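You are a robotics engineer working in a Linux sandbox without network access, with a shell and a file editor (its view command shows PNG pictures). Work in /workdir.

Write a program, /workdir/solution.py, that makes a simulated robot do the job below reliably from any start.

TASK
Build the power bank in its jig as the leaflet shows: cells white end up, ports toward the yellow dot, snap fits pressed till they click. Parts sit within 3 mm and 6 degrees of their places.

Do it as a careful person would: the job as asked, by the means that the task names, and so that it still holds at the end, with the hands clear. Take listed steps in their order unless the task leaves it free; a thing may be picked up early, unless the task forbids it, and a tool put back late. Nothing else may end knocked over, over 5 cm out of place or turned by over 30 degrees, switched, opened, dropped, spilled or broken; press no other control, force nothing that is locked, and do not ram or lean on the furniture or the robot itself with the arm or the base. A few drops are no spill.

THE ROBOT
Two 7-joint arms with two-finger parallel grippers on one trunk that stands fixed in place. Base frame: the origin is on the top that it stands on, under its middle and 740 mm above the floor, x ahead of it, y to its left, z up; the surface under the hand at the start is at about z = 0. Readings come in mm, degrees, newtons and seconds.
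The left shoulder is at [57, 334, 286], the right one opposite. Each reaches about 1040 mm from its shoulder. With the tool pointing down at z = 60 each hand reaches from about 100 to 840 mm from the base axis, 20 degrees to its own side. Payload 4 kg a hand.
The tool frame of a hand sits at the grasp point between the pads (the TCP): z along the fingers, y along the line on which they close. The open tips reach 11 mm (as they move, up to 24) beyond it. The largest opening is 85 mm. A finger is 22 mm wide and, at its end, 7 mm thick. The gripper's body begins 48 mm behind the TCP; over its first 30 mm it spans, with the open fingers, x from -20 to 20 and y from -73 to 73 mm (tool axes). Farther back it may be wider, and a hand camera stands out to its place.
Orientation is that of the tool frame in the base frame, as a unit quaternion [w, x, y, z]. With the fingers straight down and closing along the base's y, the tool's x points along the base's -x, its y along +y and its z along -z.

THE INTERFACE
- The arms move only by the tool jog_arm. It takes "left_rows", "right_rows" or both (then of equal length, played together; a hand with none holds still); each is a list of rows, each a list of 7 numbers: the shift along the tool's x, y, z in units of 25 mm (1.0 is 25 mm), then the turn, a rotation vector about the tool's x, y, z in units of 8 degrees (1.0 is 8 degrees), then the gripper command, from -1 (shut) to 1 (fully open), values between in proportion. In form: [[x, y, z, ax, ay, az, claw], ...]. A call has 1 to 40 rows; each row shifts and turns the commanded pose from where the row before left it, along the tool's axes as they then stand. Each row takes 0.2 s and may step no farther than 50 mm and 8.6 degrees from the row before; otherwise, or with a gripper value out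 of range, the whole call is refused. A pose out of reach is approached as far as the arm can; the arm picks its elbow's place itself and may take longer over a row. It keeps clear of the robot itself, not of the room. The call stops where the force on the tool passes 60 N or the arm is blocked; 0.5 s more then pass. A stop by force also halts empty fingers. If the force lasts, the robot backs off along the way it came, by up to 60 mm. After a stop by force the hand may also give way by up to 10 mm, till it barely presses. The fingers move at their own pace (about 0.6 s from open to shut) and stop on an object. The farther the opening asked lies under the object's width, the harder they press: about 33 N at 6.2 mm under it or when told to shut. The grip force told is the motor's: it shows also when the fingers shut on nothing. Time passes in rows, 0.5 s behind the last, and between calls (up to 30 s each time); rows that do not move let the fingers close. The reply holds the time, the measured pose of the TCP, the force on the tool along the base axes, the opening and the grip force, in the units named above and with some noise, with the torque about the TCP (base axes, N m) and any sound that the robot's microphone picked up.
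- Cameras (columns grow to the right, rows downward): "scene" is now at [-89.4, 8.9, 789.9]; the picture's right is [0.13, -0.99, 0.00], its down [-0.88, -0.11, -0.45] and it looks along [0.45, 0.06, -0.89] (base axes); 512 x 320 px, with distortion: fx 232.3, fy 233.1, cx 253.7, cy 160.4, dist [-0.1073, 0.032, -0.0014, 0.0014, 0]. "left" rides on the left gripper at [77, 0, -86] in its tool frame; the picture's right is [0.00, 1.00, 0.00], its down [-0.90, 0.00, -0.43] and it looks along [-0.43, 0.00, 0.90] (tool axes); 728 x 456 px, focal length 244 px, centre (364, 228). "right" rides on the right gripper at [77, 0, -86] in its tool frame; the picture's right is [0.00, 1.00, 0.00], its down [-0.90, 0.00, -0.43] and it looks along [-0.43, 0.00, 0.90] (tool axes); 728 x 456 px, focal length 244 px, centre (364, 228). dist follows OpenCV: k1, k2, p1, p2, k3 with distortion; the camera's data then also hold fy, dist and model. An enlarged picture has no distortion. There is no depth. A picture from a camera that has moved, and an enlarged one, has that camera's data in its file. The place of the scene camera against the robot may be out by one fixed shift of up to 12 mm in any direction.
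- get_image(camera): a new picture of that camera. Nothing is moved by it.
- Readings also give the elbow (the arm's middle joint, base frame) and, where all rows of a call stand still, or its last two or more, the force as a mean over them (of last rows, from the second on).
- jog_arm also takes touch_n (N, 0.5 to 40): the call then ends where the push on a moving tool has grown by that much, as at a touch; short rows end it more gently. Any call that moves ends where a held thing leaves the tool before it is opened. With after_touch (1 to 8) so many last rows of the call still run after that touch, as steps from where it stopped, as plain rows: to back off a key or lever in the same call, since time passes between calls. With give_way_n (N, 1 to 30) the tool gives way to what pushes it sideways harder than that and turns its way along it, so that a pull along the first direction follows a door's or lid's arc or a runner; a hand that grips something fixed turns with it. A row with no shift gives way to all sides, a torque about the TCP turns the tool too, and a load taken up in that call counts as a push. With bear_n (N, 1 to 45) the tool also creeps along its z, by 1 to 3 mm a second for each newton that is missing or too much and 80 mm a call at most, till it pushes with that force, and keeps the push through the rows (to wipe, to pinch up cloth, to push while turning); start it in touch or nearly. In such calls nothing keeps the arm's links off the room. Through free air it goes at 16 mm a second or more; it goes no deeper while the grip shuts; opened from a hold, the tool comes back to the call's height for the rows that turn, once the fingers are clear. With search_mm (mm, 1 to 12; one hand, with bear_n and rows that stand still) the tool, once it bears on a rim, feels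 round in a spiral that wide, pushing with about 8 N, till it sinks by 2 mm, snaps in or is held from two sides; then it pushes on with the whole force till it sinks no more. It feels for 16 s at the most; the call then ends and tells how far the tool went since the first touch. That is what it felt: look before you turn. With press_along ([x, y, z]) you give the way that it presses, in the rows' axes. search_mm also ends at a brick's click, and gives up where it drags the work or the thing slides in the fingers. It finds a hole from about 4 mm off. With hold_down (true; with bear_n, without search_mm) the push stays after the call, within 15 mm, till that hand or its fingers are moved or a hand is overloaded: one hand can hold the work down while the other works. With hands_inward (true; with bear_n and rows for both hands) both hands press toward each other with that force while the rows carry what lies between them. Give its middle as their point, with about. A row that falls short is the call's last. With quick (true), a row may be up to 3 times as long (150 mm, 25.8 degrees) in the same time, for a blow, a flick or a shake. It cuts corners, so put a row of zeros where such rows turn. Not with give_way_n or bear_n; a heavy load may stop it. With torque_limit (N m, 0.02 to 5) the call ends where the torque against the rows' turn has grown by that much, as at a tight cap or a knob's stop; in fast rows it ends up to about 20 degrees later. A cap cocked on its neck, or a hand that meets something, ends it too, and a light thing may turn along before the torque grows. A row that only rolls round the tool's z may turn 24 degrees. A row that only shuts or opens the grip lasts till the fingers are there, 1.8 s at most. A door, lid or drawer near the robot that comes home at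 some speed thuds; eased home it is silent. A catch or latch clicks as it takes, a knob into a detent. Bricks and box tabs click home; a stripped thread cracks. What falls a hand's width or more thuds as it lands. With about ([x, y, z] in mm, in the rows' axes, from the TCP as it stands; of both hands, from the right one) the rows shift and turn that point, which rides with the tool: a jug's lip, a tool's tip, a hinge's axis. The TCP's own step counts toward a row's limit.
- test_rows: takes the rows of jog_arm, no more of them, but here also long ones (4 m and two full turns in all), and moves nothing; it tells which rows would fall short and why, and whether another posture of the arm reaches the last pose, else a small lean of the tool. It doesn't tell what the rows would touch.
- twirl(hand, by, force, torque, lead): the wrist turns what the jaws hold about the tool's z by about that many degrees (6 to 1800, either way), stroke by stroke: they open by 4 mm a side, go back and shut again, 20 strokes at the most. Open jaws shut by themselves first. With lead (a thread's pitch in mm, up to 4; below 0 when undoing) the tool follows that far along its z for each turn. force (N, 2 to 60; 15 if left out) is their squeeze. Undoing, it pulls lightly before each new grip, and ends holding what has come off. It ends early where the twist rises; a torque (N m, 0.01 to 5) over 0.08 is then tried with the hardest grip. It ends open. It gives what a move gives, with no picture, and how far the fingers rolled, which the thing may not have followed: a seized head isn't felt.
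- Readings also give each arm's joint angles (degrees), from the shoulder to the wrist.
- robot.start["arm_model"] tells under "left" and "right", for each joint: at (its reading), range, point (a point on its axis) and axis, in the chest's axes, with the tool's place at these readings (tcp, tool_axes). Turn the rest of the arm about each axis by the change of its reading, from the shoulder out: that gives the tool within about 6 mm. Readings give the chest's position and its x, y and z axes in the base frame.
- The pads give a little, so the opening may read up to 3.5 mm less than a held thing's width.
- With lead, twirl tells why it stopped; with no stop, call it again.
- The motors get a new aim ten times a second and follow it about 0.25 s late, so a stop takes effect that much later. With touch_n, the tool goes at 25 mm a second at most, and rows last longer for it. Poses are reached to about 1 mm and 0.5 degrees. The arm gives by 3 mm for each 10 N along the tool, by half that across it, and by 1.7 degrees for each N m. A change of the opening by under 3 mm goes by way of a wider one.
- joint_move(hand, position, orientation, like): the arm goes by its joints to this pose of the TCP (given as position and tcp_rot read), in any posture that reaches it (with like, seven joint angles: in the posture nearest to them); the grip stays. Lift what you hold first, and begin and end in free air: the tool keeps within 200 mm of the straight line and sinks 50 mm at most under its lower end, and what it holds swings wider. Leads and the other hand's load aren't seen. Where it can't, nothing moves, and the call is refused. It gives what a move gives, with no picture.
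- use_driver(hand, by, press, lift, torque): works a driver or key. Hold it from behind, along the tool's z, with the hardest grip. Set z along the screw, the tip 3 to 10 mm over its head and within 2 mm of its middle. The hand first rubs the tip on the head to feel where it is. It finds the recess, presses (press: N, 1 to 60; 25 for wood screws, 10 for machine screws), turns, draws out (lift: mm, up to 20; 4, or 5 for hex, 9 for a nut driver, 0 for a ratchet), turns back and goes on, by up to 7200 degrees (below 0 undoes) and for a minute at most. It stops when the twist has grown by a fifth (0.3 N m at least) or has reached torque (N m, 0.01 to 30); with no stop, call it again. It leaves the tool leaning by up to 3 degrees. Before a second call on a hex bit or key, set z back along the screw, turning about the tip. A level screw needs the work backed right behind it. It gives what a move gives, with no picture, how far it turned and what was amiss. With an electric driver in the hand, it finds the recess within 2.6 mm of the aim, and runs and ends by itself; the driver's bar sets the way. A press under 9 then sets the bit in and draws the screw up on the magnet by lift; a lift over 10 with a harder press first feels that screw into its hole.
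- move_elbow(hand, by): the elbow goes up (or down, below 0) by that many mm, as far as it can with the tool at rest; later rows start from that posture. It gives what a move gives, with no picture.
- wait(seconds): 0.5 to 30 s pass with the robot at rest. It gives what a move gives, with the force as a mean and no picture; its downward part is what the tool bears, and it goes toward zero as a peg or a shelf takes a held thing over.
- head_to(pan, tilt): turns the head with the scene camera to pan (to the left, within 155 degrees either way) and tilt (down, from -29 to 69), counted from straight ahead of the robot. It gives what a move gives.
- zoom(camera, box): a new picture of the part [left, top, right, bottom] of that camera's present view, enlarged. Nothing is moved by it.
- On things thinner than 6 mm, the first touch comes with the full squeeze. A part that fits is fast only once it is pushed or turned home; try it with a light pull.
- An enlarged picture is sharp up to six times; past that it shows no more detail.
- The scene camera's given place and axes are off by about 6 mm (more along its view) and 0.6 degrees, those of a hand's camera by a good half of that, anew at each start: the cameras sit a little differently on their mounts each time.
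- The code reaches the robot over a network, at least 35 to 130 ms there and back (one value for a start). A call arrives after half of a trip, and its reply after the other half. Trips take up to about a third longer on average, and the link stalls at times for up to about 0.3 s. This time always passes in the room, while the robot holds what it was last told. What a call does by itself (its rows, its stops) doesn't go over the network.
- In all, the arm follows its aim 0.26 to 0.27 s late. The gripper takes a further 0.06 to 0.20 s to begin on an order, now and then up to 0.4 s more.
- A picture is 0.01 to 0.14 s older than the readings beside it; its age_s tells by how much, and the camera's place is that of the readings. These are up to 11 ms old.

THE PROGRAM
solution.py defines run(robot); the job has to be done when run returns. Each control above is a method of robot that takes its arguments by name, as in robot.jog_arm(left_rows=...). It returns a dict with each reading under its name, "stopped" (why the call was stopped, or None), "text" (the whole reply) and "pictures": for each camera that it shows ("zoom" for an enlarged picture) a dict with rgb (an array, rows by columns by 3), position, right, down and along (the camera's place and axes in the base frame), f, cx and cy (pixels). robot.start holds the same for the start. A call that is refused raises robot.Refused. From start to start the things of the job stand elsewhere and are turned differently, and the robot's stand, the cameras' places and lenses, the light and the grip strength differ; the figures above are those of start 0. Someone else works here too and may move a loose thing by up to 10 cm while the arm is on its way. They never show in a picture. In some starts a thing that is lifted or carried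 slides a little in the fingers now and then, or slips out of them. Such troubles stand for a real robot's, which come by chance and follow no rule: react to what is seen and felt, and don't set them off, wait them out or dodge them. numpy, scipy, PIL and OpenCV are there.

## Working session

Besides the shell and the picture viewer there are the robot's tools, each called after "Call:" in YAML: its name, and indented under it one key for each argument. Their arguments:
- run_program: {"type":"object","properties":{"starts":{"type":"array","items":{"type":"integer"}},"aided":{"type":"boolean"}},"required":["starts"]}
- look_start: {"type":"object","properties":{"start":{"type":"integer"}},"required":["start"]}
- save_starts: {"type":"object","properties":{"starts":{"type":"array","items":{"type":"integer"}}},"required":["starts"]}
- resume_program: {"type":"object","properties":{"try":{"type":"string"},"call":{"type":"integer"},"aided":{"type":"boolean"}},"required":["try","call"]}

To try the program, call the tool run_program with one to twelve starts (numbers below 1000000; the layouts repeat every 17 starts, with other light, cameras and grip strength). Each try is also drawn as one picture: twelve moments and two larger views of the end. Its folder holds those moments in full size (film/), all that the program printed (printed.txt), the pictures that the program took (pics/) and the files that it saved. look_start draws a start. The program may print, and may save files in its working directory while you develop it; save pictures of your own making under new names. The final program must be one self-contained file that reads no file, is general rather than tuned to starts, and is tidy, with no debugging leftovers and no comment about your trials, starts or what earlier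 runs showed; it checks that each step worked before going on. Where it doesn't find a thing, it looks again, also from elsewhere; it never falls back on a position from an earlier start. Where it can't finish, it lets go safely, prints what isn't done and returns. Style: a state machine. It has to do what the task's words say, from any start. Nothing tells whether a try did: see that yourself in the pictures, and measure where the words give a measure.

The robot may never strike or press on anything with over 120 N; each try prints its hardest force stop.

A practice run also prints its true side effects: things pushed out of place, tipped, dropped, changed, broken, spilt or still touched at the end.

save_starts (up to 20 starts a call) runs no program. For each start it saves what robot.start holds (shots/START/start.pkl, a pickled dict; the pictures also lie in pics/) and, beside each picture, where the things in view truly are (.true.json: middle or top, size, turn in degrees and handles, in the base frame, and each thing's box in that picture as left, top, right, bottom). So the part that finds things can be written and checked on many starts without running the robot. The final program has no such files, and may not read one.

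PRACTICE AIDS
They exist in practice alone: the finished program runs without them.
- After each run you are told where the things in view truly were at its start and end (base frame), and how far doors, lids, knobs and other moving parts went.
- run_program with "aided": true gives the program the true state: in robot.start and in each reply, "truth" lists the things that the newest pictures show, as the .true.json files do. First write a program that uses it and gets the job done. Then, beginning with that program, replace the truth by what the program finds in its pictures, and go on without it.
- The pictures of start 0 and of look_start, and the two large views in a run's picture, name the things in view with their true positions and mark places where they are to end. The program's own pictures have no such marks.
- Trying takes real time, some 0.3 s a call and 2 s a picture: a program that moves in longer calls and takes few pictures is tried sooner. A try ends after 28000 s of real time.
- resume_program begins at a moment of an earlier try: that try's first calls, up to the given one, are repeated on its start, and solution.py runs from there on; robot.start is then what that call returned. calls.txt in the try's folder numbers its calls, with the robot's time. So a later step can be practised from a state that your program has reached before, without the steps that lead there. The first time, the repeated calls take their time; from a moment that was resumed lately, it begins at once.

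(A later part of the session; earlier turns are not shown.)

```bash
cd /workdir; cat src/h_plan.py; sed -n 270,351p src/e_find.py
```

```text
# ------------------------------------------------------------------ planning grasps and ways

TRAVEL_HEIGHT = 104.0      # an empty hand travels above the tallest loose part
LONGEST_SLIDE = 22.0       # room is left for a load to slide so far in the fingers
LOAD_LIFT = shift(z=TRAVEL_HEIGHT + LONGEST_SLIDE + 8)
STANDOFF = 120.0           # how far a hand stays back before and after a hand-over
TURNING_LEAN = 50.0        # the lean at which a fallen part is taken, to be stood up by a quarter turn


@dataclass(eq=False)
class Grasp:
    thing: Thing
    tool: np.ndarray           # where the tool is when the fingers shut
    width: float
    stance: np.ndarray         # how the thing is to lie if it is put down again
    cost: float
    plain: bool = False        # whether it holds the thing as it must be held to be built in
    rough: bool = False        # whether the thing may turn or shift as the fingers shut
    arm: Arm = None
    opening: float = 0.0
    detours: int = 0           # how often the thing must be put down before it can be built in

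    @property
    def held(self):
        return inv(self.tool) @ self.thing.pose

    @property
    def hover(self):
        """The pose from which the thing is examined and the fingers go in."""
        tips = apply(self.tool, [0, 0, finger_reach(self.width)])
        return self.tool @ shift(z=-40 - max(self.thing.top - tips[2], 5))


def leaning_tool(base, lean, width):
    """The tool leaning over base's x axis, the lowest corner of its tips (upright: their middle) at the origin."""
    return base @ turn("y", 180 + lean) @ shift(11 * np.sign(lean), 0, -finger_reach(width))


def quarter_turns(T):
    """By how many quarter turns a pose is off upright."""
    return round(np.degrees(np.arccos(np.clip(T[2, 2], -1, 1))) / 90)


def lie_of(thing):
    """A frame in a thing's middle with x along the thing and y level."""
    along = thing.kind.lengthwise(thing.pose)
    return flat(*thing.middle, heading(along)) @ turn("y", -np.degrees(np.arcsin(along[2])))


def grasp_frames(thing, jig):
    """Yields frames for the finger tips, with y the line of closing, and whether that line is askew to the thing."""
    kind = thing.kind
    base = thing.pose @ shift(kind.grip[0], 0, kind.grip[1])
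    if not thing.upright:
        heights = apply(inv(lie_of(thing)), thing.corners)[:, 2]
        base = lie_of(thing) @ shift(z=max(heights.min() + (1.2 if thing.level > 1 else 0.7), heights.max() - 34))
    boxy = bool(kind.symmetry or quarter_turns(thing.pose) == 1)
    yaws = [0, 180] if kind.long else list(np.arange(0, 360, 30 if boxy else 22.5))
    if not kind.long and thing.distance_to(jig) < 50:      # beside the stack there may be room only along it
        yaws += [heading((inv(base) @ jig.pose)[:3, 0]) + yaw for yaw in (90, 270)]
    for yaw in yaws:
        yield base @ turn("z", yaw), boxy and 0.5 < yaw % 90 < 89.5


def turning_grasp(thing, frame, width):
    """The grasp by which a thing can be put down with the frame's x axis pointing up."""
    corners = apply(inv(frame), thing.corners)
    touched = corners[abs(corners[:, 1]) > width / 2 - 0.3]
    sin, cos = np.sin(np.radians(TURNING_LEAN)), np.cos(np.radians(TURNING_LEAN))
    shallow, deep = ((touched[:, 0] + (touched[:, 2] * cos - depth) / sin).max() for depth in (4.5, 24))
    clear_of_mat = corners[:, 0].min() + 22 * cos + 0.7
    tool = leaning_tool(frame @ shift(max(min(shallow, clear_of_mat), deep)), TURNING_LEAN, width)
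    return Grasp(thing, tool, width, pose(axes=(turn("y", -90) @ inv(frame) @ thing.pose)[:3, :3]), 0.0)


def possible_grasps(thing, jig):
    """All ways to hold a thing, whichever arm does it and whatever stands around it."""
    kind = thing.kind
    stance = pose(axes=(inv(lie_of(thing)) @ thing.pose)[:3, :3]) if quarter_turns(thing.pose) else UPRIGHT
    rolled = kind.long and stance is not UPRIGHT      # it is held by one end, to leave the other to the other hand
    offsets = ((-30, 30, -48, 48) if rolled else (0, -11, 11) if kind is BOARD
               else (0, -30, 30, -48, 48) if kind.long else (0, -7, 7))
    for frame, askew in grasp_frames(thing, jig):
        width = kind.grip[2] if kind.long and thing.upright else np.ptp(apply(inv(frame), thing.corners)[:, 1])
        if width > 40 or askew and not kind.small:
            continue
        plain = thing.upright and not askew and abs(width - kind.grip[2]) < 1
        low = frame @ shift(z=1.5 - kind.grip[1]) if thing.upright and kind.small else frame
        flank = thing.top - frame[2, 3] - 4.5 * (kind in (BOTTOM_CAP, RED_HOLDER))      # their pegs give no hold
        for offset, higher in product(offsets, (0, min(flank - 4.5, 14)) if flank > 6.5 else (0,)):
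            effort = 30 * abs(offset) / max(offsets) + 110 * higher / flank + 60 * askew
            yield Grasp(thing, leaning_tool(frame @ shift(offset, 0, higher), 0, width), width, stance, effort,
                        plain, askew or rolled)
            for lean in (15, -15, 30, -30, 45):
                corner = offset + 4 * np.sign(lean)
                depth = thing.top - low[2, 3] - higher - corner * np.tan(np.radians(lean))
                if corner * lean > 0 and (kind.long or depth > 3.4) or kind.long and not rolled:
                    yield Grasp(thing, leaning_tool(low @ shift(corner, 0, higher), lean, width), width, stance,
                                effort + 20 + abs(lean), plain, askew or rolled)
        if not thing.upright and not kind.long and not askew:
            grasp = turning_grasp(thing, frame, width)
            if quarter_turns(grasp.stance) < quarter_turns(thing.pose):
                yield grasp


def room_for(tool, boxes, obstacles):
    """How far boxes that ride with the tool stay from the obstacles."""
    return distance_to_boxes(apply(inv(tool), obstacles), boxes)


def off_the_mat(tool, opening):
    """Whether the hand behind the fingers stays well over the mat."""
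    return apply(tool, box_corners(hand_boxes(opening)[10:]))[:, 2].min() > 10


def nearby(points, place, reach):
    return points[np.linalg.norm(points[:, :2] - place[:2], axis=1) < reach]


class Planner:
    def __init__(self, bench, arms):
        self.bench, self.arms = bench, arms
        self.stations = {arm: self._station(arm) for arm in arms}

    def other(self, arm):
        return self.arms[arm is self.arms[0]]

    def _station(self, arm):
        """Where an arm waits while the other works: as far out to its side as the walls let it."""
        for angle in np.radians(np.arange(50, -30, -5)):
            place = arm.shoulder[:2] + 400 * np.array([np.cos(angle), arm.sign * np.sin(angle)])
            if self.bench.has_floor(place) and not len(nearby(self.bench.walls, place, 130)):
                break
        return tool_down(*place, 340, 90 * arm.sign)

    def effort(self, arm, tool):
        """How awkward it is to take or leave a load at a pose, above all close to where the other hand waits."""
        if not arm.reaches(tool, LOAD_LIFT @ tool):
            return np.inf
        hand = apply(tool, [(0, 0, z) for z in (0, -150, -300)])
        return arm.strain(tool) + 300 * bool(len(nearby(hand, self.stations[self.other(arm)][:3, 3], 230)))

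    def hidden_share(self, thing, tool):
        """The share of a thing that the camera does not see from a pose of the tool."""
        return thing.hidden_share(apply(tool, CAMERA_MOUNT[:3, 3]), self.bench.others(thing))

    def seat_for(self, arm, kind, held, width):
        """The pose in its place that this arm best gives a held part, or None."""
        built = np.concatenate([thing.surface for thing in [self.bench.jig] + self.bench.built])
        found = []
        for seat in self.bench.seats(kind, held):
            tool = seat @ inv(held)
            if (arm.reaches(tool, shift(z=kind.entry + 20) @ tool)
                    and room_for(shift(z=2.5) @ tool, hand_boxes(width), built) > 1.5):
                found.append((arm.strain(tool), seat))
        return min(found, key=itemgetter(0), default=(0, None))[1]

    # Grasps

    def grasps(self, things, favour=lambda grasp: 0.0, others=None):
        """Yields the grasps of these things that are in reach and clear of the others, the best first."""
        queue, order = [], count()
        for thing in things:
            for grasp, arm in product(possible_grasps(thing, self.bench.jig), self.arms):
                effort = self.effort(arm, grasp.tool)
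                if effort < np.inf:
                    grasp = replace(grasp, arm=arm, detours=0 if grasp.plain else 1 + quarter_turns(grasp.stance))
                    grasp.cost += effort + 60 * (1 - thing.score) + 200 * grasp.detours - favour(grasp)
                    heappush(queue, (grasp.cost, next(order), grasp))
        obstacles = {thing: nearby(self.bench.obstacles(thing, others), thing.middle, 420) for thing in things}
        while queue:
            _, _, grasp = heappop(queue)
            if grasp.opening:
                yield grasp
            elif self._check(grasp, obstacles[grasp.thing]):
                heappush(queue, (grasp.cost, next(order), grasp))

    def _check(self, grasp, obstacles):
        """Whether a grasp is clear.  Sets its opening, and adds to its cost if it is tight, blind or a detour.

        A thing that seems to leave no room for the fingers is still worth a closer look.
        """
        thing, arm, rooms = grasp.thing, grasp.arm, []
        for opening in (grasp.width + 12, grasp.width + 6):
            boxes = np.r_[hand_boxes(opening), [(-11, 11, -opening / 2, opening / 2, -48, finger_reach(opening))]]
            room = room_for(grasp.tool, boxes, obstacles)
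            rooms.append((min(room, 7) - 2.5 * (opening < grasp.width + 10), room, opening))
        merit, room, grasp.opening = max(rooms)
        hand = hand_boxes(grasp.opening)
        if (room < 1 and thing.examined or room_for(grasp.hover, hand, obstacles) < 6
                or room_for(blend(grasp.tool, grasp.hover, 0.4), hand[10:], obstacles) < 2
                or not off_the_mat(grasp.tool, grasp.opening) or room_for(grasp.tool, hand, thing.surface) < 2):
            return False
        grasp.cost += 12 * (7 - merit) + 1000 * (room < 1) + 150 * self.hidden_share(thing, grasp.hover)
        if grasp.plain:
            seat = self.seat_for(arm, thing.kind, grasp.held, grasp.width)
            grasp.detours = int(seat is None)
            grasp.cost += 200 if seat is None else 0.5 * arm.strain(seat @ inv(grasp.held))
        return True

    def lookout(self, grasp):
        """A clear pose beside a grasp's hover from which to see its thing first, or None."""
        hand, obstacles = hand_boxes(grasp.opening), self.bench.obstacles()
        tools = [grasp.hover @ shift(x, y, z) for z in (-50, -10) for x, y in ((0, 45), (0, -45), (35, 0), (-35, 0))]
        tools.append(grasp.hover @ shift(z=-50))
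        tools.sort(key=lambda tool: round(3 * self.hidden_share(grasp.thing, tool)))
        return next((tool for tool in tools if grasp.arm.reaches(tool, grasp.hover, grasp.tool)
                     and all(room_for(blend(tool, grasp.hover, t), hand, obstacles) > 6 for t in (0, 0.5))), None)

    def hemmed_in(self):
        """The parts near the jig that could not be taken straight to their places once the stack is tall."""
        bench = self.bench
        for thing in bench.likely_parts():
            if thing.kind in LATE_PARTS and thing.distance_to(bench.finished) < 80:
                now, later = (next(self.grasps([thing], others=bench.others() + extra), None)
                              for extra in ([], [bench.finished]))
                if now and now.cost < 1000 and (later is None or later.cost > max(now.cost + 5, 200)):
                    yield thing

    def crowding(self, thing):
        """The loose parts that stand in the way of what would else be the best grasp of a thing."""
        fixed = [other for other in self.bench.others() if other in self.bench.built or other.kind not in LEAFLET_STEPS]
        grasp = next(self.grasps([thing], others=fixed), None)
        return self.bench.loose_parts(grasp.tool, hand_boxes(grasp.opening), thing) if grasp else []

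    # Putting down and handing over

    def resting_places(self, grasp, held):
        """Yields poses on the free mat for a held thing, first the handiest from which it takes fewer detours."""
        arm, kind = grasp.arm, grasp.thing.kind
        obstacles, rest = self.bench.obstacles(), resting(kind, grasp.stance)
        radius = np.linalg.norm(apply(rest, kind.corners)[:, :2], axis=1).max()
        spots = np.array([spot for spot in np.mgrid[190:640:25, -700:700:25].reshape(2, -1).T if self.bench.holds(spot)])
        free = np.minimum(cKDTree(obstacles[obstacles[:, 2] < 130, :2]).query(spots)[0],
                          cKDTree(self.bench.finished.surface[:, :2]).query(spots)[0] - 65) - radius
        options = []
        for spot, room in zip(spots[free > 18], free[free > 18]):
            away = np.linalg.norm(spot - grasp.thing.middle[:2])
            for yaw in range(0, 360, 30) if away > 40 else ():
                T = flat(*spot, 0, yaw) @ rest
                tool = T @ inv(held)
                effort = self.effort(arm, tool)
                if effort < np.inf:
                    options.append((effort + arm.strain(tool_down(*spot, 0, 90 * arm.sign))
                                    + 0.1 * away - 0.6 * min(room, 50), T, tool))
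        clear = (T for _, T, tool in sorted(options, key=itemgetter(0))
                 if room_for(tool, hand_boxes(grasp.width + 12), obstacles) > 12)
        second_best = []
        for T in islice(clear, 60):
            grasps = self.grasps([Thing(kind, T, examined=True)], lambda new: -100 * new.detours * (new.arm is not arm))
            cost = next((new.cost for new in islice(grasps, 3) if self.lookout(new) is not None), np.inf)
            if cost < 200 * max(grasp.detours, 1) - 90:
                yield T
            else:
                second_best.append((cost, T))
        yield from (T for _, T in sorted(second_best, key=itemgetter(0)))

    def meetings(self, giver, taker, kind, held):
        """Poses in the air at which the other hand can take a rolled-over part the right way up, with its grasps."""
        free_end = -30 * np.sign(inv(held)[0, 3])
        options = []
        for yaw, x, spin in product((0, 180), (330, 400, 470), range(0, 360, 30)):
            taken = inv(leaning_tool(flat(free_end, 0, -1.5, yaw), 0, kind.size[1]))
            across = (held[2, :3] - taken[2, :3]) * (0, 1, 1)
            facing = pose(axes=Rotation.align_vectors([0, -giver.sign, 0], across)[0].as_matrix())
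            T = shift(x, 0.6 * self.bench.plate[1, 3], 290) @ turn("y", spin) @ facing @ shift(*-kind.middle)
            tools = (giver, T @ inv(held)), (taker, T @ inv(taken))
            if all(arm.reaches(tool @ shift(z=-STANDOFF), tool) and tool[2, 2] < 0.1 and abs(tool[2, 1]) < 0.8
                   for arm, tool in tools):
                options.append((sum(arm.strain(tool) for arm, tool in tools), T, taken))
        return [option[1:] for option in sorted(options, key=itemgetter(0))]

    # Ways

    def route(self, arm, goal, load=None, then=(), other_at=None):
        """The lowest way to goal that keeps the hand and its load clear, or None.

        It leads over the things on the mat, and past the walls, the leaflet and the other hand.
        A load is carried low, so that it has not far to fall.
        """
        boxes, other = hand_boxes(max(arm.opening, arm.width)), self.other(arm)
        other_hand = apply(other.aim if other_at is None else other_at, box_points(hand_boxes(other.width) + (-20, 20) * 3))
        if not arm.reaches(goal, *then) or room_for(goal, boxes, np.r_[self.bench.obstacles(), other_hand]) < 3:
            return None
        boxes = boxes if load is None else np.r_[boxes, bounding_box(load)]
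        points, skyline = box_points(boxes), self.bench.skyline()
        tall = np.r_[self.bench.walls, self.bench.leaflet.surface, other_hand]
        at_ends = min(room_for(T, boxes, tall) for T in (arm.aim, goal))
        best, most_room = None, min(6, at_ends / 2)
        for level in (-np.inf, 130, 200, 270):
            start, end = (shift(z=max(level - T[2, 3], 0)) @ T for T in (arm.aim, goal))
            ends = [arm.joints if level < arm.aim[2, 3] else arm.posture(start), arm.posture(end)]
            ways = []
            for pull in (0, 70, 150, -70) if ends[0] is not None and ends[1] is not None else ():
                poses = self._lifted([start, *arm.course(*ends, pull)[1:-1], end], points, skyline,
                                     load is not None and level < 0)
                height = max(T[2, 3] for T in poses)
                if height < max(start[2, 3], end[2, 3], 300) + 50:
                    rooms = np.array([room_for(T, boxes, tall) for T in poses])
                    ways.append((height + 0.4 * abs(pull) + 20 * (rooms < 16).sum(), rooms.min(), poses))
            for _, room, poses in sorted(ways, key=itemgetter(0)):
                first = arm.joints if poses[0][2, 3] < arm.aim[2, 3] + 20 else arm.posture(poses[0])
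                if room >= most_room and arm.reaches(*poses[1:], goal) and arm.legs(poses, first):
                    best, most_room = Way(poses, goal, then), room + 1
                    if room > min(16, at_ends - 1):
                        return best
        return best

    def _lifted(self, poses, points, skyline, low):
        """The poses, each as high as it must be for points on the tool to pass."""
        world = np.array([apply(T, points) for T in poses])
        floor = [[self.bench.headroom(T[:3, 3]) if low else TRAVEL_HEIGHT] for T in poses]
        lifts = (np.maximum(skyline(world), floor) - world[..., 2]).max(1)
        places = np.array([T[:3, 3] for T in poses])
        ramps = [end[2] - 1.5 * np.linalg.norm(places[:, :2] - end[:2], axis=1) for end in places[[0, -1]]]
        heights = np.maximum(places[:, 2] + lifts, np.maximum(*ramps) if low else places[:, 2])
        heights = ndimage.maximum_filter1d(heights, 5 if low else 3, mode="nearest")
        return [shift(z=z - T[2, 3]) @ T for T, z in zip(poses, heights)]
        best = max(found, key=merit)
        if best.upright and not fallen and best.score > (0.8 if kind is STOPPER else 0.65):
            break
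    return best


def fit_any_heading(kind, T, views, cover):
    """The pose near T, turned any way about the vertical, that the edges bear out best."""
    middle, fits = shift(*apply(T, kind.middle)), []
    for yaw in range(0, 360, 15):
        poses = spread(T, [(x, y, 0, 0, 0, yaw) for x, y in product(around(5, 1), repeat=2)], middle)
        merit = sum(scan_edges(kind, poses, view, 0.6, cover) for view in views)
        fits += [fit_edges(kind, guess, views, (3, 3, 0, 0, 0, 4), cover=cover) for guess in poses[[0, merit.argmax()]]]
    return max(fits, key=attrgetter("support")).pose


def fit_resting(kind, T, views, cover, propped):
    """Fits a thing that lies on the mat or, if another is near enough to prop it, higher up or aslant."""
    def heights(T):
        return apply(T, kind.corners)[:, 2]

    spin = 4 if kind.symmetry or abs(T[2, 2]) < 0.9 else 0
    slope = 12 if kind.long else 24 if kind is CELL and spin else 0
    frame = flat(*apply(T, kind.middle), heading(kind.lengthwise(T)))
    sight = apply(inv(frame), views[-1].eye)
    rises = [rise for rise in around(24, 1.5) if heights(T).min() + rise > -3]
    steps = [(*(sight * rise / sight[2] + (along, 0, 0)), 0, pitch, 0) for rise, along, pitch
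             in product(rises, around(min(slope, 4), 2), around(slope, 2))]
    poses = spread(T, steps, frame)
    merit = sum(scan_edges(kind, poses, view, 0.7, cover) for view in views)
    aloft = fit_edges(kind, poses[merit.argmax()], views, (3, 3, 3, 4 * kind.long, slope / 3, spin), cover=cover)

    up = np.round(T[2, :3]) if abs(T[2, :3]).max() > 0.95 else T[2, :3]
    tilt = Rotation.align_vectors([0, 0, 1], T[:3, :3] @ up)[0].as_rotvec(degrees=True)
    level = spread(T, [(0, 0, 0, *tilt)], shift(*frame[:3, 3]))[0]
    level = spread(level, [(*sight * -heights(level).min() / sight[2], 0, 0, 0)], frame)[0]
    on_mat = fit_edges(kind, level, views, (3, 3, 0, 0, 0, spin), cover=cover)
    raised = heights(aloft.pose).mean() - heights(on_mat.pose).mean() > 1.5
    return aloft if raised and aloft.support > on_mat.support + (0 if propped else 0.25) else on_mat


def shows_seated(thing, view, built):
    """Whether a view shows a thing just where it should be among the built ones, the right way up."""
    cover = [(other.kind.solids, other.pose) for other in built]
    fit = fit_edges(thing.kind, thing.pose, [view], (1.5, 1.5, 0, 0, 0, 0), cover=cover)
    return fit.support > 0.85 and gap(fit.pose, thing.pose)[0] < 2.5 and spot_share(thing.kind, fit.pose, view) > 0.75


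def bite(kind, held):
    """How far a held thing can slide before it leaves the fingers."""
    return float(np.clip(finger_reach(kind.grip[2]) - apply(held, kind.corners)[:, 2].min(), 0, 38))


def squared(kind, held, width):
    """The pose into which fingers that have shut to a width roll a long thing that they took aslant."""
    on_side = abs(held[1, 2]) > 0.8 or width < kind.size[1] - 3.5
    roll = np.degrees(np.arctan2(held[1, 2], held[1, 1])) + 90 * on_side
    T = held @ shift(*kind.middle) @ turn("x", wrap(2 * roll) / 2) @ shift(*-kind.middle)
    return shift(y=-T[1, 2] * width / 2 - T[1, 3]) @ T      # on its side, its underside lies against a pad


def measure_held(kind, held, view):
    """The fit of a thing between the fingers, in which it may have slid or swung; its pose is the tool's frame.

    A small thing shows too little of its distance to tell a slide from a shift across, so it is given one or the other.
    """
    pads, start = view.tool @ shift(z=16), view.tool @ held
    big, spin = not kind.small, 0.5 if kind.symmetry else 0
    best = fit_edges(kind, start, [view], (1.5, 0.5, 1.5 * big, 0, 2 * big, spin), pads)
    merit = best.support + 0.06 - 0.06 * kind.small * max(gap(start, best.pose)[0] - 1.2, 0)
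    slides = sorted(np.arange(-30 if big else -8, bite(kind, held)), key=abs)
    for across, swings in ((around(2 * big, 1), [0]), (around(12 * big, 1.5), around(15, 2.5))):
        poses = spread(start, [(x, 0, z, 0, swing, 0) for x, z, swing in product(across, slides, swings)], pads)
        for k in np.argsort(-scan_edges(kind, poses, view, 0.6))[:6:3]:
            slid = fit_edges(kind, poses[k], [view], (1.5 * big, 0.5, 1.5, 0, 2, spin), pads)
            moved = inv(pads) @ slid.pose @ inv(start) @ pads
            value = slid.support - 0.012 * abs(rotvec(moved)[1]) - 0.008 * abs(moved[0, 3])
            if value > merit:
                best, merit = slid, value
    return Fit(inv(view.tool) @ best.pose, best.support, best.count)
```

```bash
cd /workdir; cat src/g_arm.py src/f_bench.py
```

```text
# ------------------------------------------------------------------ the arms

class Trouble(Exception):
    """A step did not go as planned."""


@dataclass
class Way:
    """Straight up to the first of the poses, along them by the joints, and straight down to the goal."""
    poses: list
    goal: np.ndarray
    then: tuple                # poses that must be in reach from the goal


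def corner_angle(a, b, opposite):
    """The angle between the sides a and b of a triangle."""
    return np.degrees(np.arccos(np.clip((a * a + b * b - opposite * opposite) / (2 * a * b), -1, 1)))


class Arm:
    """One arm.  aim is the pose it has been told to hold, now the pose it reads.

    Its elbow is kept straight over the line from shoulder to wrist, and so clear of the walls.
    Its wrist is kept bent, always the same way, so that a small move of the tool is a small one of the joints.
    """
    INNER_REACH, OUTER_REACH = 262.0, 722.0
    UPPER_ARM, FOREARM, WRIST_LENGTH, JOINT_OFFSET = 421.0, 314.0, 309.0, 11.8
    WRIST_RANGES = (-150, 14, -167), (150, 112, 167)

    def __init__(self, robot, side, readings, sounds):
        self.robot, self.side, self.readings, self.sounds = robot, side, readings, sounds
        self.sign = 1 if side == "left" else -1
        self.senses = np.array([-self.sign, 1, self.sign, 1, self.sign, 1, self.sign])
        self.shoulder = np.array(readings["chest position"]) + (60, 330 * self.sign, 0)
        self.aim = self.now
        self.opening = min(85.0, self.width)
        self.mount_error = np.zeros(6)
        self.mat_hue = None

    def reading(self, name):
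        return np.array(self.readings[f"{self.side}_{name}"], float)

    @property
    def now(self):
        w, x, y, z = self.reading("tcp_rot")
        return pose(self.reading("position"), Rotation.from_quat([x, y, z, w]).as_matrix())

    @property
    def width(self):
        return float(self.reading("gripper_width"))

    @property
    def joints(self):
        return self.reading("joint angles")

    def call(self, control, **arguments):
        try:
            reply = getattr(self.robot, control)(**arguments)
        except self.robot.Refused as refusal:
            raise Trouble(f"{control} was refused: {refusal}") from None
        if "left_position" in reply:
            self.readings.update(reply)
        self.sounds += re.findall("snap|pop", str(reply.get("heard")))
        return reply

    # Where the arm can go

    def tool_at(self, posture):
        """The pose of the tool at these joint angles."""
        a, b, c, d, e, f, g = posture * self.senses
        aside = self.sign * self.JOINT_OFFSET
        return (pose(self.shoulder) @ turn("z", a) @ turn("y", b) @ shift(0, aside, self.UPPER_ARM)
                @ turn("z", c) @ turn("y", d) @ shift(0, -aside, self.FOREARM)
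                @ turn("z", e) @ turn("y", f) @ shift(z=self.WRIST_LENGTH) @ turn("z", g + 180))

    def wrist(self, T):
        """Where the wrist is from the shoulder."""
        return T[:3, 3] - self.WRIST_LENGTH * T[:3, 2] - self.shoulder

    def folding(self, wrist):
        """How far the upper arm leans and the elbow bends to put the wrist at a place."""
        reach = np.linalg.norm(wrist)
        lean = np.degrees(np.arccos(wrist[2] / reach)) - corner_angle(self.UPPER_ARM, reach, self.FOREARM)
        return np.array([lean, 180 - corner_angle(self.UPPER_ARM, self.FOREARM, reach)])

    def posture(self, T):
        """The joint angles at a pose; None if it is out of reach."""
        wrist = self.wrist(T)
        if not self.INNER_REACH <= np.linalg.norm(wrist) <= self.OUTER_REACH:
            return None
        swing, (lean, bend) = heading(wrist), self.folding(wrist)
        if lean < -20 or lean + bend > 184:      # the elbow would stand out behind the shoulder or past the wrist
            return None
        hand = turn("y", -lean - bend) @ turn("z", -swing) @ T
        roll, pitch = heading(hand[:3, 2]), np.degrees(np.arccos(np.clip(hand[2, 2], -1, 1)))
        spin = heading((turn("y", -pitch) @ turn("z", -roll) @ hand)[:3, 0])
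        angles = wrap(self.senses * (swing, lean, 0, bend, roll, pitch, spin + 180))
        return angles if np.array_equal(np.clip(angles[4:], *self.WRIST_RANGES), angles[4:]) else None

    def reaches(self, *poses):
        """Whether the arm can go through these poses without unwinding a joint."""
        last = self.posture(poses[0])
        for T in poses[1:]:
            angles = None if last is None else self.posture(T)
            last = None if angles is None or max(abs(angles - last)) > 70 else angles
        return last is not None

    def strain(self, T):
        """How awkward a pose is."""
        angles = self.posture(T)
        if angles is None:
            return np.inf
        wrist = self.wrist(T)
        x, y, _ = wrist + self.shoulder
        across = max(-self.sign * T[1, 3] - 60, 0)
        near_trunk = max(np.interp(self.sign * y, (-330, -80, 120, 330), (320, 170, 170, -40)) - x, 0)
        return (0.1 * (abs(np.linalg.norm(wrist) - 490) + abs(angles[4]) + abs(angles[6] - 20))
                + 0.25 * across + 2 * near_trunk)

    def course(self, first, last, pull):
        """The poses on a move by the joints from one posture to another, drawn in toward the shoulder midway."""
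        count = int(max(gap(self.tool_at(first), self.tool_at(last))[0] / 25, max(abs(last - first)) / 7)) + 3
        poses = []
        for angles, share in zip(np.linspace(first, last, count), abs(np.sin(np.linspace(0, np.pi, count))) ** 0.7):
            wrist = self.wrist(self.tool_at(angles))
            radius = np.linalg.norm(wrist[:2])
            kept = max(1 - pull * share / radius, min((self.INNER_REACH + 25) / radius, 1))
            lean, bend = self.folding(wrist * (kept, kept, 1)) - self.folding(wrist)
            poses.append(self.tool_at(angles + (0, lean, 0, bend, 0, -(lean + bend) * np.cos(np.radians(angles[4])), 0)))
        return poses

    def legs(self, poses, first):
        """The few of these poses between which moves by the joints keep to them all, from a posture on; or None."""
        last = self.posture(poses[-1])
        if first is None or last is None:
            return None
        wanted = poses if len(poses) > 2 else [poses[0], blend(*poses, 0.5), poses[1]]
        between = np.linspace(first, last, len(wanted))
        strays = []
        for T, actual in zip(wanted[1:-1], map(self.tool_at, between[1:-1])):
            x, y, z = actual[:3, 3] - T[:3, 3]
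            strays.append(max(np.hypot(x, y), -1.5 * z, z / 4, 2 * gap(T, actual)[1]))
        if max(strays) < (6 if len(poses) > 2 else 12):
            return poses[-1:]
        if len(poses) == 2:
            return None
        k = 1 + np.argmax(strays)
        before, after = self.legs(poses[:k + 1], first), self.legs(poses[k:], self.posture(poses[k]))
        return before and after and before + after

    def rows(self, poses, stride=45.0, swing=8.3):
        rows, last = [], self.aim
        for goal in poses:
            distance, angle = gap(last, goal)
            count = int(max(distance / stride, angle / swing)) + 1
            for T in [blend(last, goal, (k + 1) / count) for k in range(count)]:
                step = inv(last) @ T
                rows.append([*(step[:3, 3] / 25).tolist(), *(rotvec(step) / 8).tolist(), self.claw])
                last = T
        return rows

    def can_follow(self, poses):
        """Asks the robot whether it reaches all of these poses in turn."""
        rows = self.rows(poses, stride=400, swing=60)
        return "every row is in reach" in self.call("test_rows", **{f"{self.side}_rows": rows})["text"]

    # Moving

    @property
    def claw(self):
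        return float(np.clip(self.opening / 42.5 - 1, -1, 1))

    def jog(self, rows, **options):
        return self.call("jog_arm", **{f"{self.side}_rows": rows}, **options)

    def follow(self, poses, stride=45.0):
        """Goes through poses in free air."""
        rows = self.rows(poses, stride)
        for k in range(0, len(rows), 40):
            stopped = self.jog(rows[k:k + 40])["stopped"]
            if stopped:
                self.lose_aim()
                raise Trouble(stopped)
        self.aim = poses[-1]
        distance, angle = gap(self.aim, self.now)
        if distance > 10 or angle > 3.5:
            self.lose_aim()
            raise Trouble(f"the {self.side} arm fell short by {distance:.0f} mm and {angle:.0f} degrees")

    def lose_aim(self):
        self.aim = self.now

    def settle(self, T, tolerance=0.9):
        """Goes straight to a pose close by.  If the tool ends off it, it is told the pose outright."""
        if max(gap(self.aim, T)) > 0.05:
            self.follow([T], 25)
        distance, angle = gap(T, self.now)
        if distance > tolerance or angle > 0.6 * tolerance:
            self.aim_at(T)

    def aim_at(self, T, posture=None):
        """Goes by the joints to a pose told outright, where rows tell only steps from the pose told before."""
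        x, y, z, w = Rotation.from_matrix(T[:3, :3]).as_quat()
        like = self.joints if posture is None else posture
        stopped = self.call("joint_move", hand=self.side, position=T[:3, 3].tolist(), orientation=[w, x, y, z],
                            like=like.tolist())["stopped"]
        if stopped:
            self.lose_aim()
            raise Trouble(stopped)
        self.aim = T

    def go(self, way):
        if gap(self.aim, way.poses[0])[0] > 1 or abs(self.width - self.opening) > 2:
            self.follow(way.poses[:1])
        for T in self.legs(way.poses, self.joints) or way.poses[not self.reaches(way.poses[0]):]:
            self.aim_at(T, self.posture(T))
        if way.then and not self.can_follow([way.goal, *way.then]):
            raise Trouble(f"the {self.side} arm cannot go on from here")
        self.settle(way.goal, 2.5)
        self.raise_elbow()

    def fly(self, goal):
        """A move high over everything, for as long as the bench is not known."""
        if self.reaches(goal):
            self.raise_elbow()
            self.aim_at(goal, self.posture(goal))

    def raise_elbow(self):
        """Brings the elbow back over the line from shoulder to wrist if it has swung out."""
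        out = self.wrist(self.now)
        if abs(np.cross(out, self.reading("elbow") - self.shoulder)[2]) > 90 * np.linalg.norm(out[:2]):
            self.call("move_elbow", hand=self.side, by=300)

    def rise(self, height, stride=12.0):
        self.follow([shift(z=height) @ self.aim], stride)

    def lift(self, height):
        """Rises unless something holds the hand back.  Tells whether it came free."""
        return not self.feel(shift(z=height) @ self.aim, 8, 5)

    def feel(self, goal, force, stride=4.0):
        """Goes straight toward goal till the push has grown by force.  Tells whether it has."""
        start = self.aim
        stopped = self.jog(self.rows([goal], max(stride, gap(start, goal)[0] / 38)), touch_n=force)["stopped"]
        if not stopped:
            self.aim = goal
        elif "as much as was asked" in stopped:
            way = goal[:3, 3] - start[:3, 3]
            self.aim = blend(start, goal, (self.now[:3, 3] - start[:3, 3]) @ way / (way @ way))
        else:
            self.lose_aim()
            raise Trouble(stopped)
        return bool(stopped)

    def bear(self, force, seconds=1.4, lift=0.0):
        """Pushes along the tool, giving way sideways, and eases off.  Tells the height reached."""
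        self.jog([[0] * 6 + [self.claw]] * min(int(seconds / 0.2), 40), bear_n=force, give_way_n=1)
        reached = self.now
        self.aim_at(shift(z=lift) @ reached)
        return reached[2, 3]

    def set_fingers(self, opening):
        self.opening = opening
        self.jog([[0] * 6 + [self.claw]] * 2)

    def rest(self, seconds=0.5):
        self.call("wait", seconds=seconds)

    # Looking

    def look(self, points=None, margin=10.0, box=None):
        """An enlarged picture that holds these points with a margin, or else that box."""
        self.rest()
        if box is None:
            local = apply(inv(self.now @ CAMERA_MOUNT @ twist(self.mount_error)), points)
            depth = np.maximum(local[:, 2:], 30)
            pixels = local[:, :2] / depth * CAMERA_F + np.divide(CAMERA_SIZE, 2)
            pad = margin / depth * CAMERA_F
            low, high = (pixels - pad).min(0), (pixels + pad).max(0)
            half = np.clip(max((high - low) / CAMERA_SIZE), 1 / 6, 1) * np.divide(CAMERA_SIZE, 2)
            middle = np.clip((low + high) / 2, half, CAMERA_SIZE - half)
            box = [*(middle - half), *(middle + half)]
        picture = self.call("zoom", camera=self.side, box=[float(v) for v in box])["pictures"]["zoom"]
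        return self.view_of(picture)

    def view_of(self, picture):
        return View(picture, self.reading("position"), self.width, self.mount_error, self.mat_hue)


# ------------------------------------------------------------------ what is known of the bench

def distance_to_boxes(points, boxes):
    """How near points come to boxes, given as rows of x0, x1, y0, y1, z0, z1; 18 mm at most."""
    low, high, points = boxes[:, ::2].T, boxes[:, 1::2].T, points.T
    for axis in (2, 0, 1):
        points = points[:, (points[axis] > low[axis].min() - 18) & (points[axis] < high[axis].max() + 18)]
    squares = sum(np.maximum(abs(p - (a + b)[:, None] / 2) - (b - a)[:, None] / 2, 0) ** 2
                  for p, a, b in zip(points, low, high))
    return float(np.sqrt(squares.min(initial=18.0 ** 2)))


def box_corners(boxes):
    return np.array([corner for box in boxes for corner in product(box[:2], box[2:4], box[4:])])


def box_points(boxes):
    """Points all through boxes, 10 mm apart at most."""
    axes = [[np.linspace(a, b, int((b - a) / 10) + 2) for a, b in box.reshape(3, 2)] for box in boxes]
    return np.concatenate([np.stack(np.meshgrid(*lines), -1).reshape(-1, 3) for lines in axes])


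def bounding_box(points):
    return np.c_[points.min(0), points.max(0)].reshape(1, 6)


class Bench:
    """The jig, the parts built into it, the loose things around it and the walls."""
    GRID, FINE_GRID, EXTENT, RANGE = 10, 4, (1100, 1800), 570

    def __init__(self, jig, views):
        self.jig = jig
        self.plate = jig.pose @ shift(z=PLATE_TOP)
        self.leaflet = find_leaflet(views, jig.pose)
        self.fixed = [jig, self.leaflet, *[Thing(PILLAR, shift(x, y)) for x, y in PILLARS]]
        self.finished = Thing(POWER_BANK, self.plate)
        self.built, self.loose = [], []
        self.excess = 0.0          # how much higher than planned the housing has come to stand
        self.rejected = []         # sightings that a closer look did not bear out
        self.fallen = set()        # the kinds of which a part has left the fingers
        self.origin = np.array([-100.0, self.plate[1, 3] - self.EXTENT[1] / 2])
        self.extent = self._mat_extent(views)
        self.walls = self._walls()
        for view in views:
            self.update(view)

    # The room

    def _places(self, grid):
        return np.moveaxis(np.mgrid[:self.EXTENT[0]:grid, :self.EXTENT[1]:grid], 0, -1) + self.origin

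    def _cells(self, places, grid):
        cells = np.clip(np.round((places[..., :2] - self.origin) / grid), 0, np.divide(self.EXTENT, grid) - 1)
        return tuple(np.moveaxis(cells.astype(int), -1, 0))

    def _mat_extent(self, views):
        """How far the mat goes ahead, to the right and to the left."""
        places = self._places(self.GRID)
        points = np.dstack([places, np.zeros(places.shape[:2])])
        floor = np.zeros(places.shape[:2], bool)
        for view in views:
            pixels = view.project(points)
            u, v = np.moveaxis(np.clip(pixels, 0, view.size - 1).astype(int), -1, 0)
            floor |= view.inside(pixels) & (view.mask(*GROUND) | claim(self.jig, view))[v, u]
        floor = ndimage.binary_opening(floor, np.ones((3, 3)))
        regions, _ = ndimage.label(ndimage.binary_closing(floor, np.ones((3, 3)), iterations=4))
        x, y = np.moveaxis(places, -1, 0)
        off_mat = regions != regions[self._cells(self.plate[:3, 3], self.GRID)]
        ends = [np.ma.array(way, mask=off_mat).max(axis).compressed() for way, axis in ((x, 0), (-y, 1), (y, 1))]
        return np.array([np.percentile(values, 70) for values in ends]) * (1, -1, 1)

    def _walls(self):
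        """Points on the robot's pillars and over the mat's edges, which count as walls except on the robot's side."""
        ahead, right, left = self.extent
        outline = [(ahead, y) for y in np.arange(right, left, self.GRID)]
        outline += product(np.arange(0, ahead, self.GRID), (right, left))
        outline += [point + place for place in PILLARS for point in PILLAR.solids[0].outline[::6]]
        return np.array([(x, y, z) for x, y in outline for z in range(0, 700, 25)])

    def has_floor(self, place):
        ahead, right, left = self.extent
        return 0 < place[0] < ahead - 15 and right + 15 < place[1] < left - 15

    def holds(self, place):
        """Whether a part of the kit may be at a place."""
        return self.has_floor(place) and np.linalg.norm(place[:2] - self.plate[:2, 3]) < self.RANGE

    def obstacles(self, but=None, things=None):
        """Points on the walls and on all things, or on these, but one."""
        return np.concatenate([self.walls] + [thing.surface for thing in things or self.others() if thing is not but])

    def skyline(self, margin=16):
        """A function that tells how high points must be to pass over the jig and the parts within a margin of them."""
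        grid = self.FINE_GRID
        obstacles = np.concatenate([thing.surface for thing in [self.jig] + self.built + self.loose])
        unknown = abs(self._places(grid)[..., 1] - self.plate[1, 3]) > self.RANGE + 90
        heights = np.float32(300 * unknown)
        np.maximum.at(heights, self._cells(obstacles, grid), obstacles[:, 2] + 14)
        heights = cv2.dilate(heights, cv2.getStructuringElement(cv2.MORPH_ELLIPSE, (margin // grid * 2 + 1,) * 2))
        return lambda points: heights[self._cells(points, grid)]

    def headroom(self, place):
        """How high a load passes over a place: above the parts that may have been moved there or are not yet found."""
        tops = [thing.top for thing in self.loose
                if np.linalg.norm(thing.corners[:, :2] - place[:2], axis=1).min() < 160]
        tops += [kind.size[2] for kind in LEAFLET_STEPS if len(self.parts(kind)) < len(self.open_places(kind))]
        return 12 + max([16] + tops)

    # What lies where

    def update(self, view):
        """Forgets what a view shows to be gone and adds what is new in it."""
        for thing in list(self.loose):
            bare = bare_share(thing, view) or 0.0
            if bare > 0.8:
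                self.loose.remove(thing)
            elif bare > 0.35:
                thing.score = min(thing.score, 0.7)
        for kind in filter(self.open_places, [kind for kind in LEAFLET_STEPS if kind in self.fallen]):
            self._look_on_jig(kind, view)
        taken = claims(self.fixed + self.built + [thing for thing in self._sure() if thing.kind not in DULL_PARTS], view)
        for kinds in filter(None, [tuple(filter(self.open_places, kinds)) for kinds in SEARCH_ORDER]):
            dull = kinds[0] in DULL_PARTS
            found = find_things(view, taken | claims(self._sure() if dull else [], view), self.holds, kinds, 0.0)
            taken |= claims(found, view)
            for new in found:
                if not dull or not self._within(JIG, new.middle):
                    self._note(new)
        likely = self.likely_parts()
        self.loose = [thing for thing in self.loose if thing in likely or thing.score > 0.7
                      or thing.kind in FIXTURES and thing is self.parts(thing.kind)[0]]

    def _look_on_jig(self, kind, view):
        """Looks for a fallen part on top of what is built, and on the jig's plate."""
        alike = np.zeros_like(view.hand_mask)
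        for thing in self.built:
            alike &= ~view.covered(thing.kind.solids, thing.pose)
            if kind.resembles(thing.kind):
                alike |= claim(thing, view)
        due = next(filter(self.open_places, LEAFLET_STEPS))
        for base, level, taken in ((POWER_BANK, PLATE_TOP + due.seat + due.entry, alike),
                                   (JIG, PLATE_TOP, claims(self.fixed + self.built, view))):
            taken = taken | claims(self._sure(), view)
            for new in find_things(view, taken, lambda place: self._within(base, place), (kind,), level):
                self._note(new)

    def _sure(self):
        return [thing for thing in self.loose if thing.score > 0.72 or thing.level >= PLATE_TOP - 0.1]

    def _within(self, base, place):
        return np.all(abs(apply(inv(self.plate), place)[:2]) < base.size[:2] / 2 + 2)

    def _note(self, new):
        """Takes a sighting in, unless there is a better one of that thing or it has twice come to nothing."""
        group = next(kinds for kinds in SEARCH_ORDER if new.kind in kinds)
        twins = [thing for thing in self.loose if thing.kind in group and thing.overlaps(new)]
        refuted = sum(thing.kind is new.kind and thing.overlaps(new) for thing in self.rejected) > 1
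        if not refuted and all(new.score > thing.score for thing in twins):
            self.loose = [thing for thing in self.loose if thing not in twins] + [new]

    def forget(self, thing):
        self.loose = [other for other in self.loose if other is not thing]

    def reject(self, thing):
        self.forget(thing)
        self.rejected.append(thing)

    def build_in(self, kind):
        self.built.append(Thing(kind, self.seat(kind)))
        self.loose = [thing for thing in self.loose if self.open_places(thing.kind)]
        self.rejected.clear()

    def parts(self, kind):
        """The loose things of a kind, the surest first."""
        return sorted((thing for thing in self.loose if thing.kind is kind), key=attrgetter("score"), reverse=True)

    def likely_parts(self):
        """Of each kind of part the surest sightings, as many as are still to be built in."""
        return [thing for kind in LEAFLET_STEPS for thing in self.parts(kind)[:len(self.open_places(kind))]]

    def others(self, thing=None):
        return [other for other in self.fixed + self.built + self.loose if other is not thing]

    def open_places(self, kind):
        """The places along the jig that still lack a part of a kind."""
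        return kind.places[sum(thing.kind is kind for thing in self.built):]

    def seat(self, kind):
        """The pose of a part in the next place for its kind."""
        return self.plate @ shift(self.open_places(kind)[0], 0, kind.seat + self.excess)

    def is_seated(self, thing):
        kind, off = thing.kind, inv(self.seat(thing.kind)) @ thing.pose
        turned = abs(wrap(heading(off[:3, 0]) * 360 / kind.symmetry)) * kind.symmetry / 360 if kind.symmetry else 0
        return np.linalg.norm(apply(off, kind.middle) - kind.middle) < 3.5 and off[2, 2] > 0.997 and turned < 4

    def seats(self, kind, held):
        """The poses that a part may have in the next place.  A round one is turned so that the fingers close across."""
        yaws = range(0, 360, kind.symmetry) if kind.symmetry else np.array([0, 180]) - tool_yaw(inv(held))
        return [self.seat(kind) @ turn("z", yaw) for yaw in yaws]

    def loose_parts(self, T, boxes, but=None):
        """The loose parts that reach into boxes at pose T."""
        return [thing for thing in self.likely_parts()
                if thing is not but and distance_to_boxes(apply(inv(T), thing.surface), boxes) < 1.5]

    def in_the_way(self, kind):
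        """The loose parts that would keep a part, or the hand with it, from its place."""
        x, tips, width = kind.grip
        tool = self.seat(kind) @ tool_down(x, 0, tips + finger_reach(width), 0)
        return (self.loose_parts(self.plate, np.array([[-70, 70, -18, 18, -12, 130]]))
                + self.loose_parts(tool, hand_boxes(width + 10)[:11]))

    def lying_on(self, thing):
        """The loose parts that would be thrown off if a thing were lifted."""
        inside = bounding_box(thing.kind.corners) + (4, -4, 4, -4, 0, 10)
        return [other for other in self.loose_parts(thing.pose, inside, thing)
                if other.middle[2] > thing.middle[2] - 1 and other.kind.long]
```

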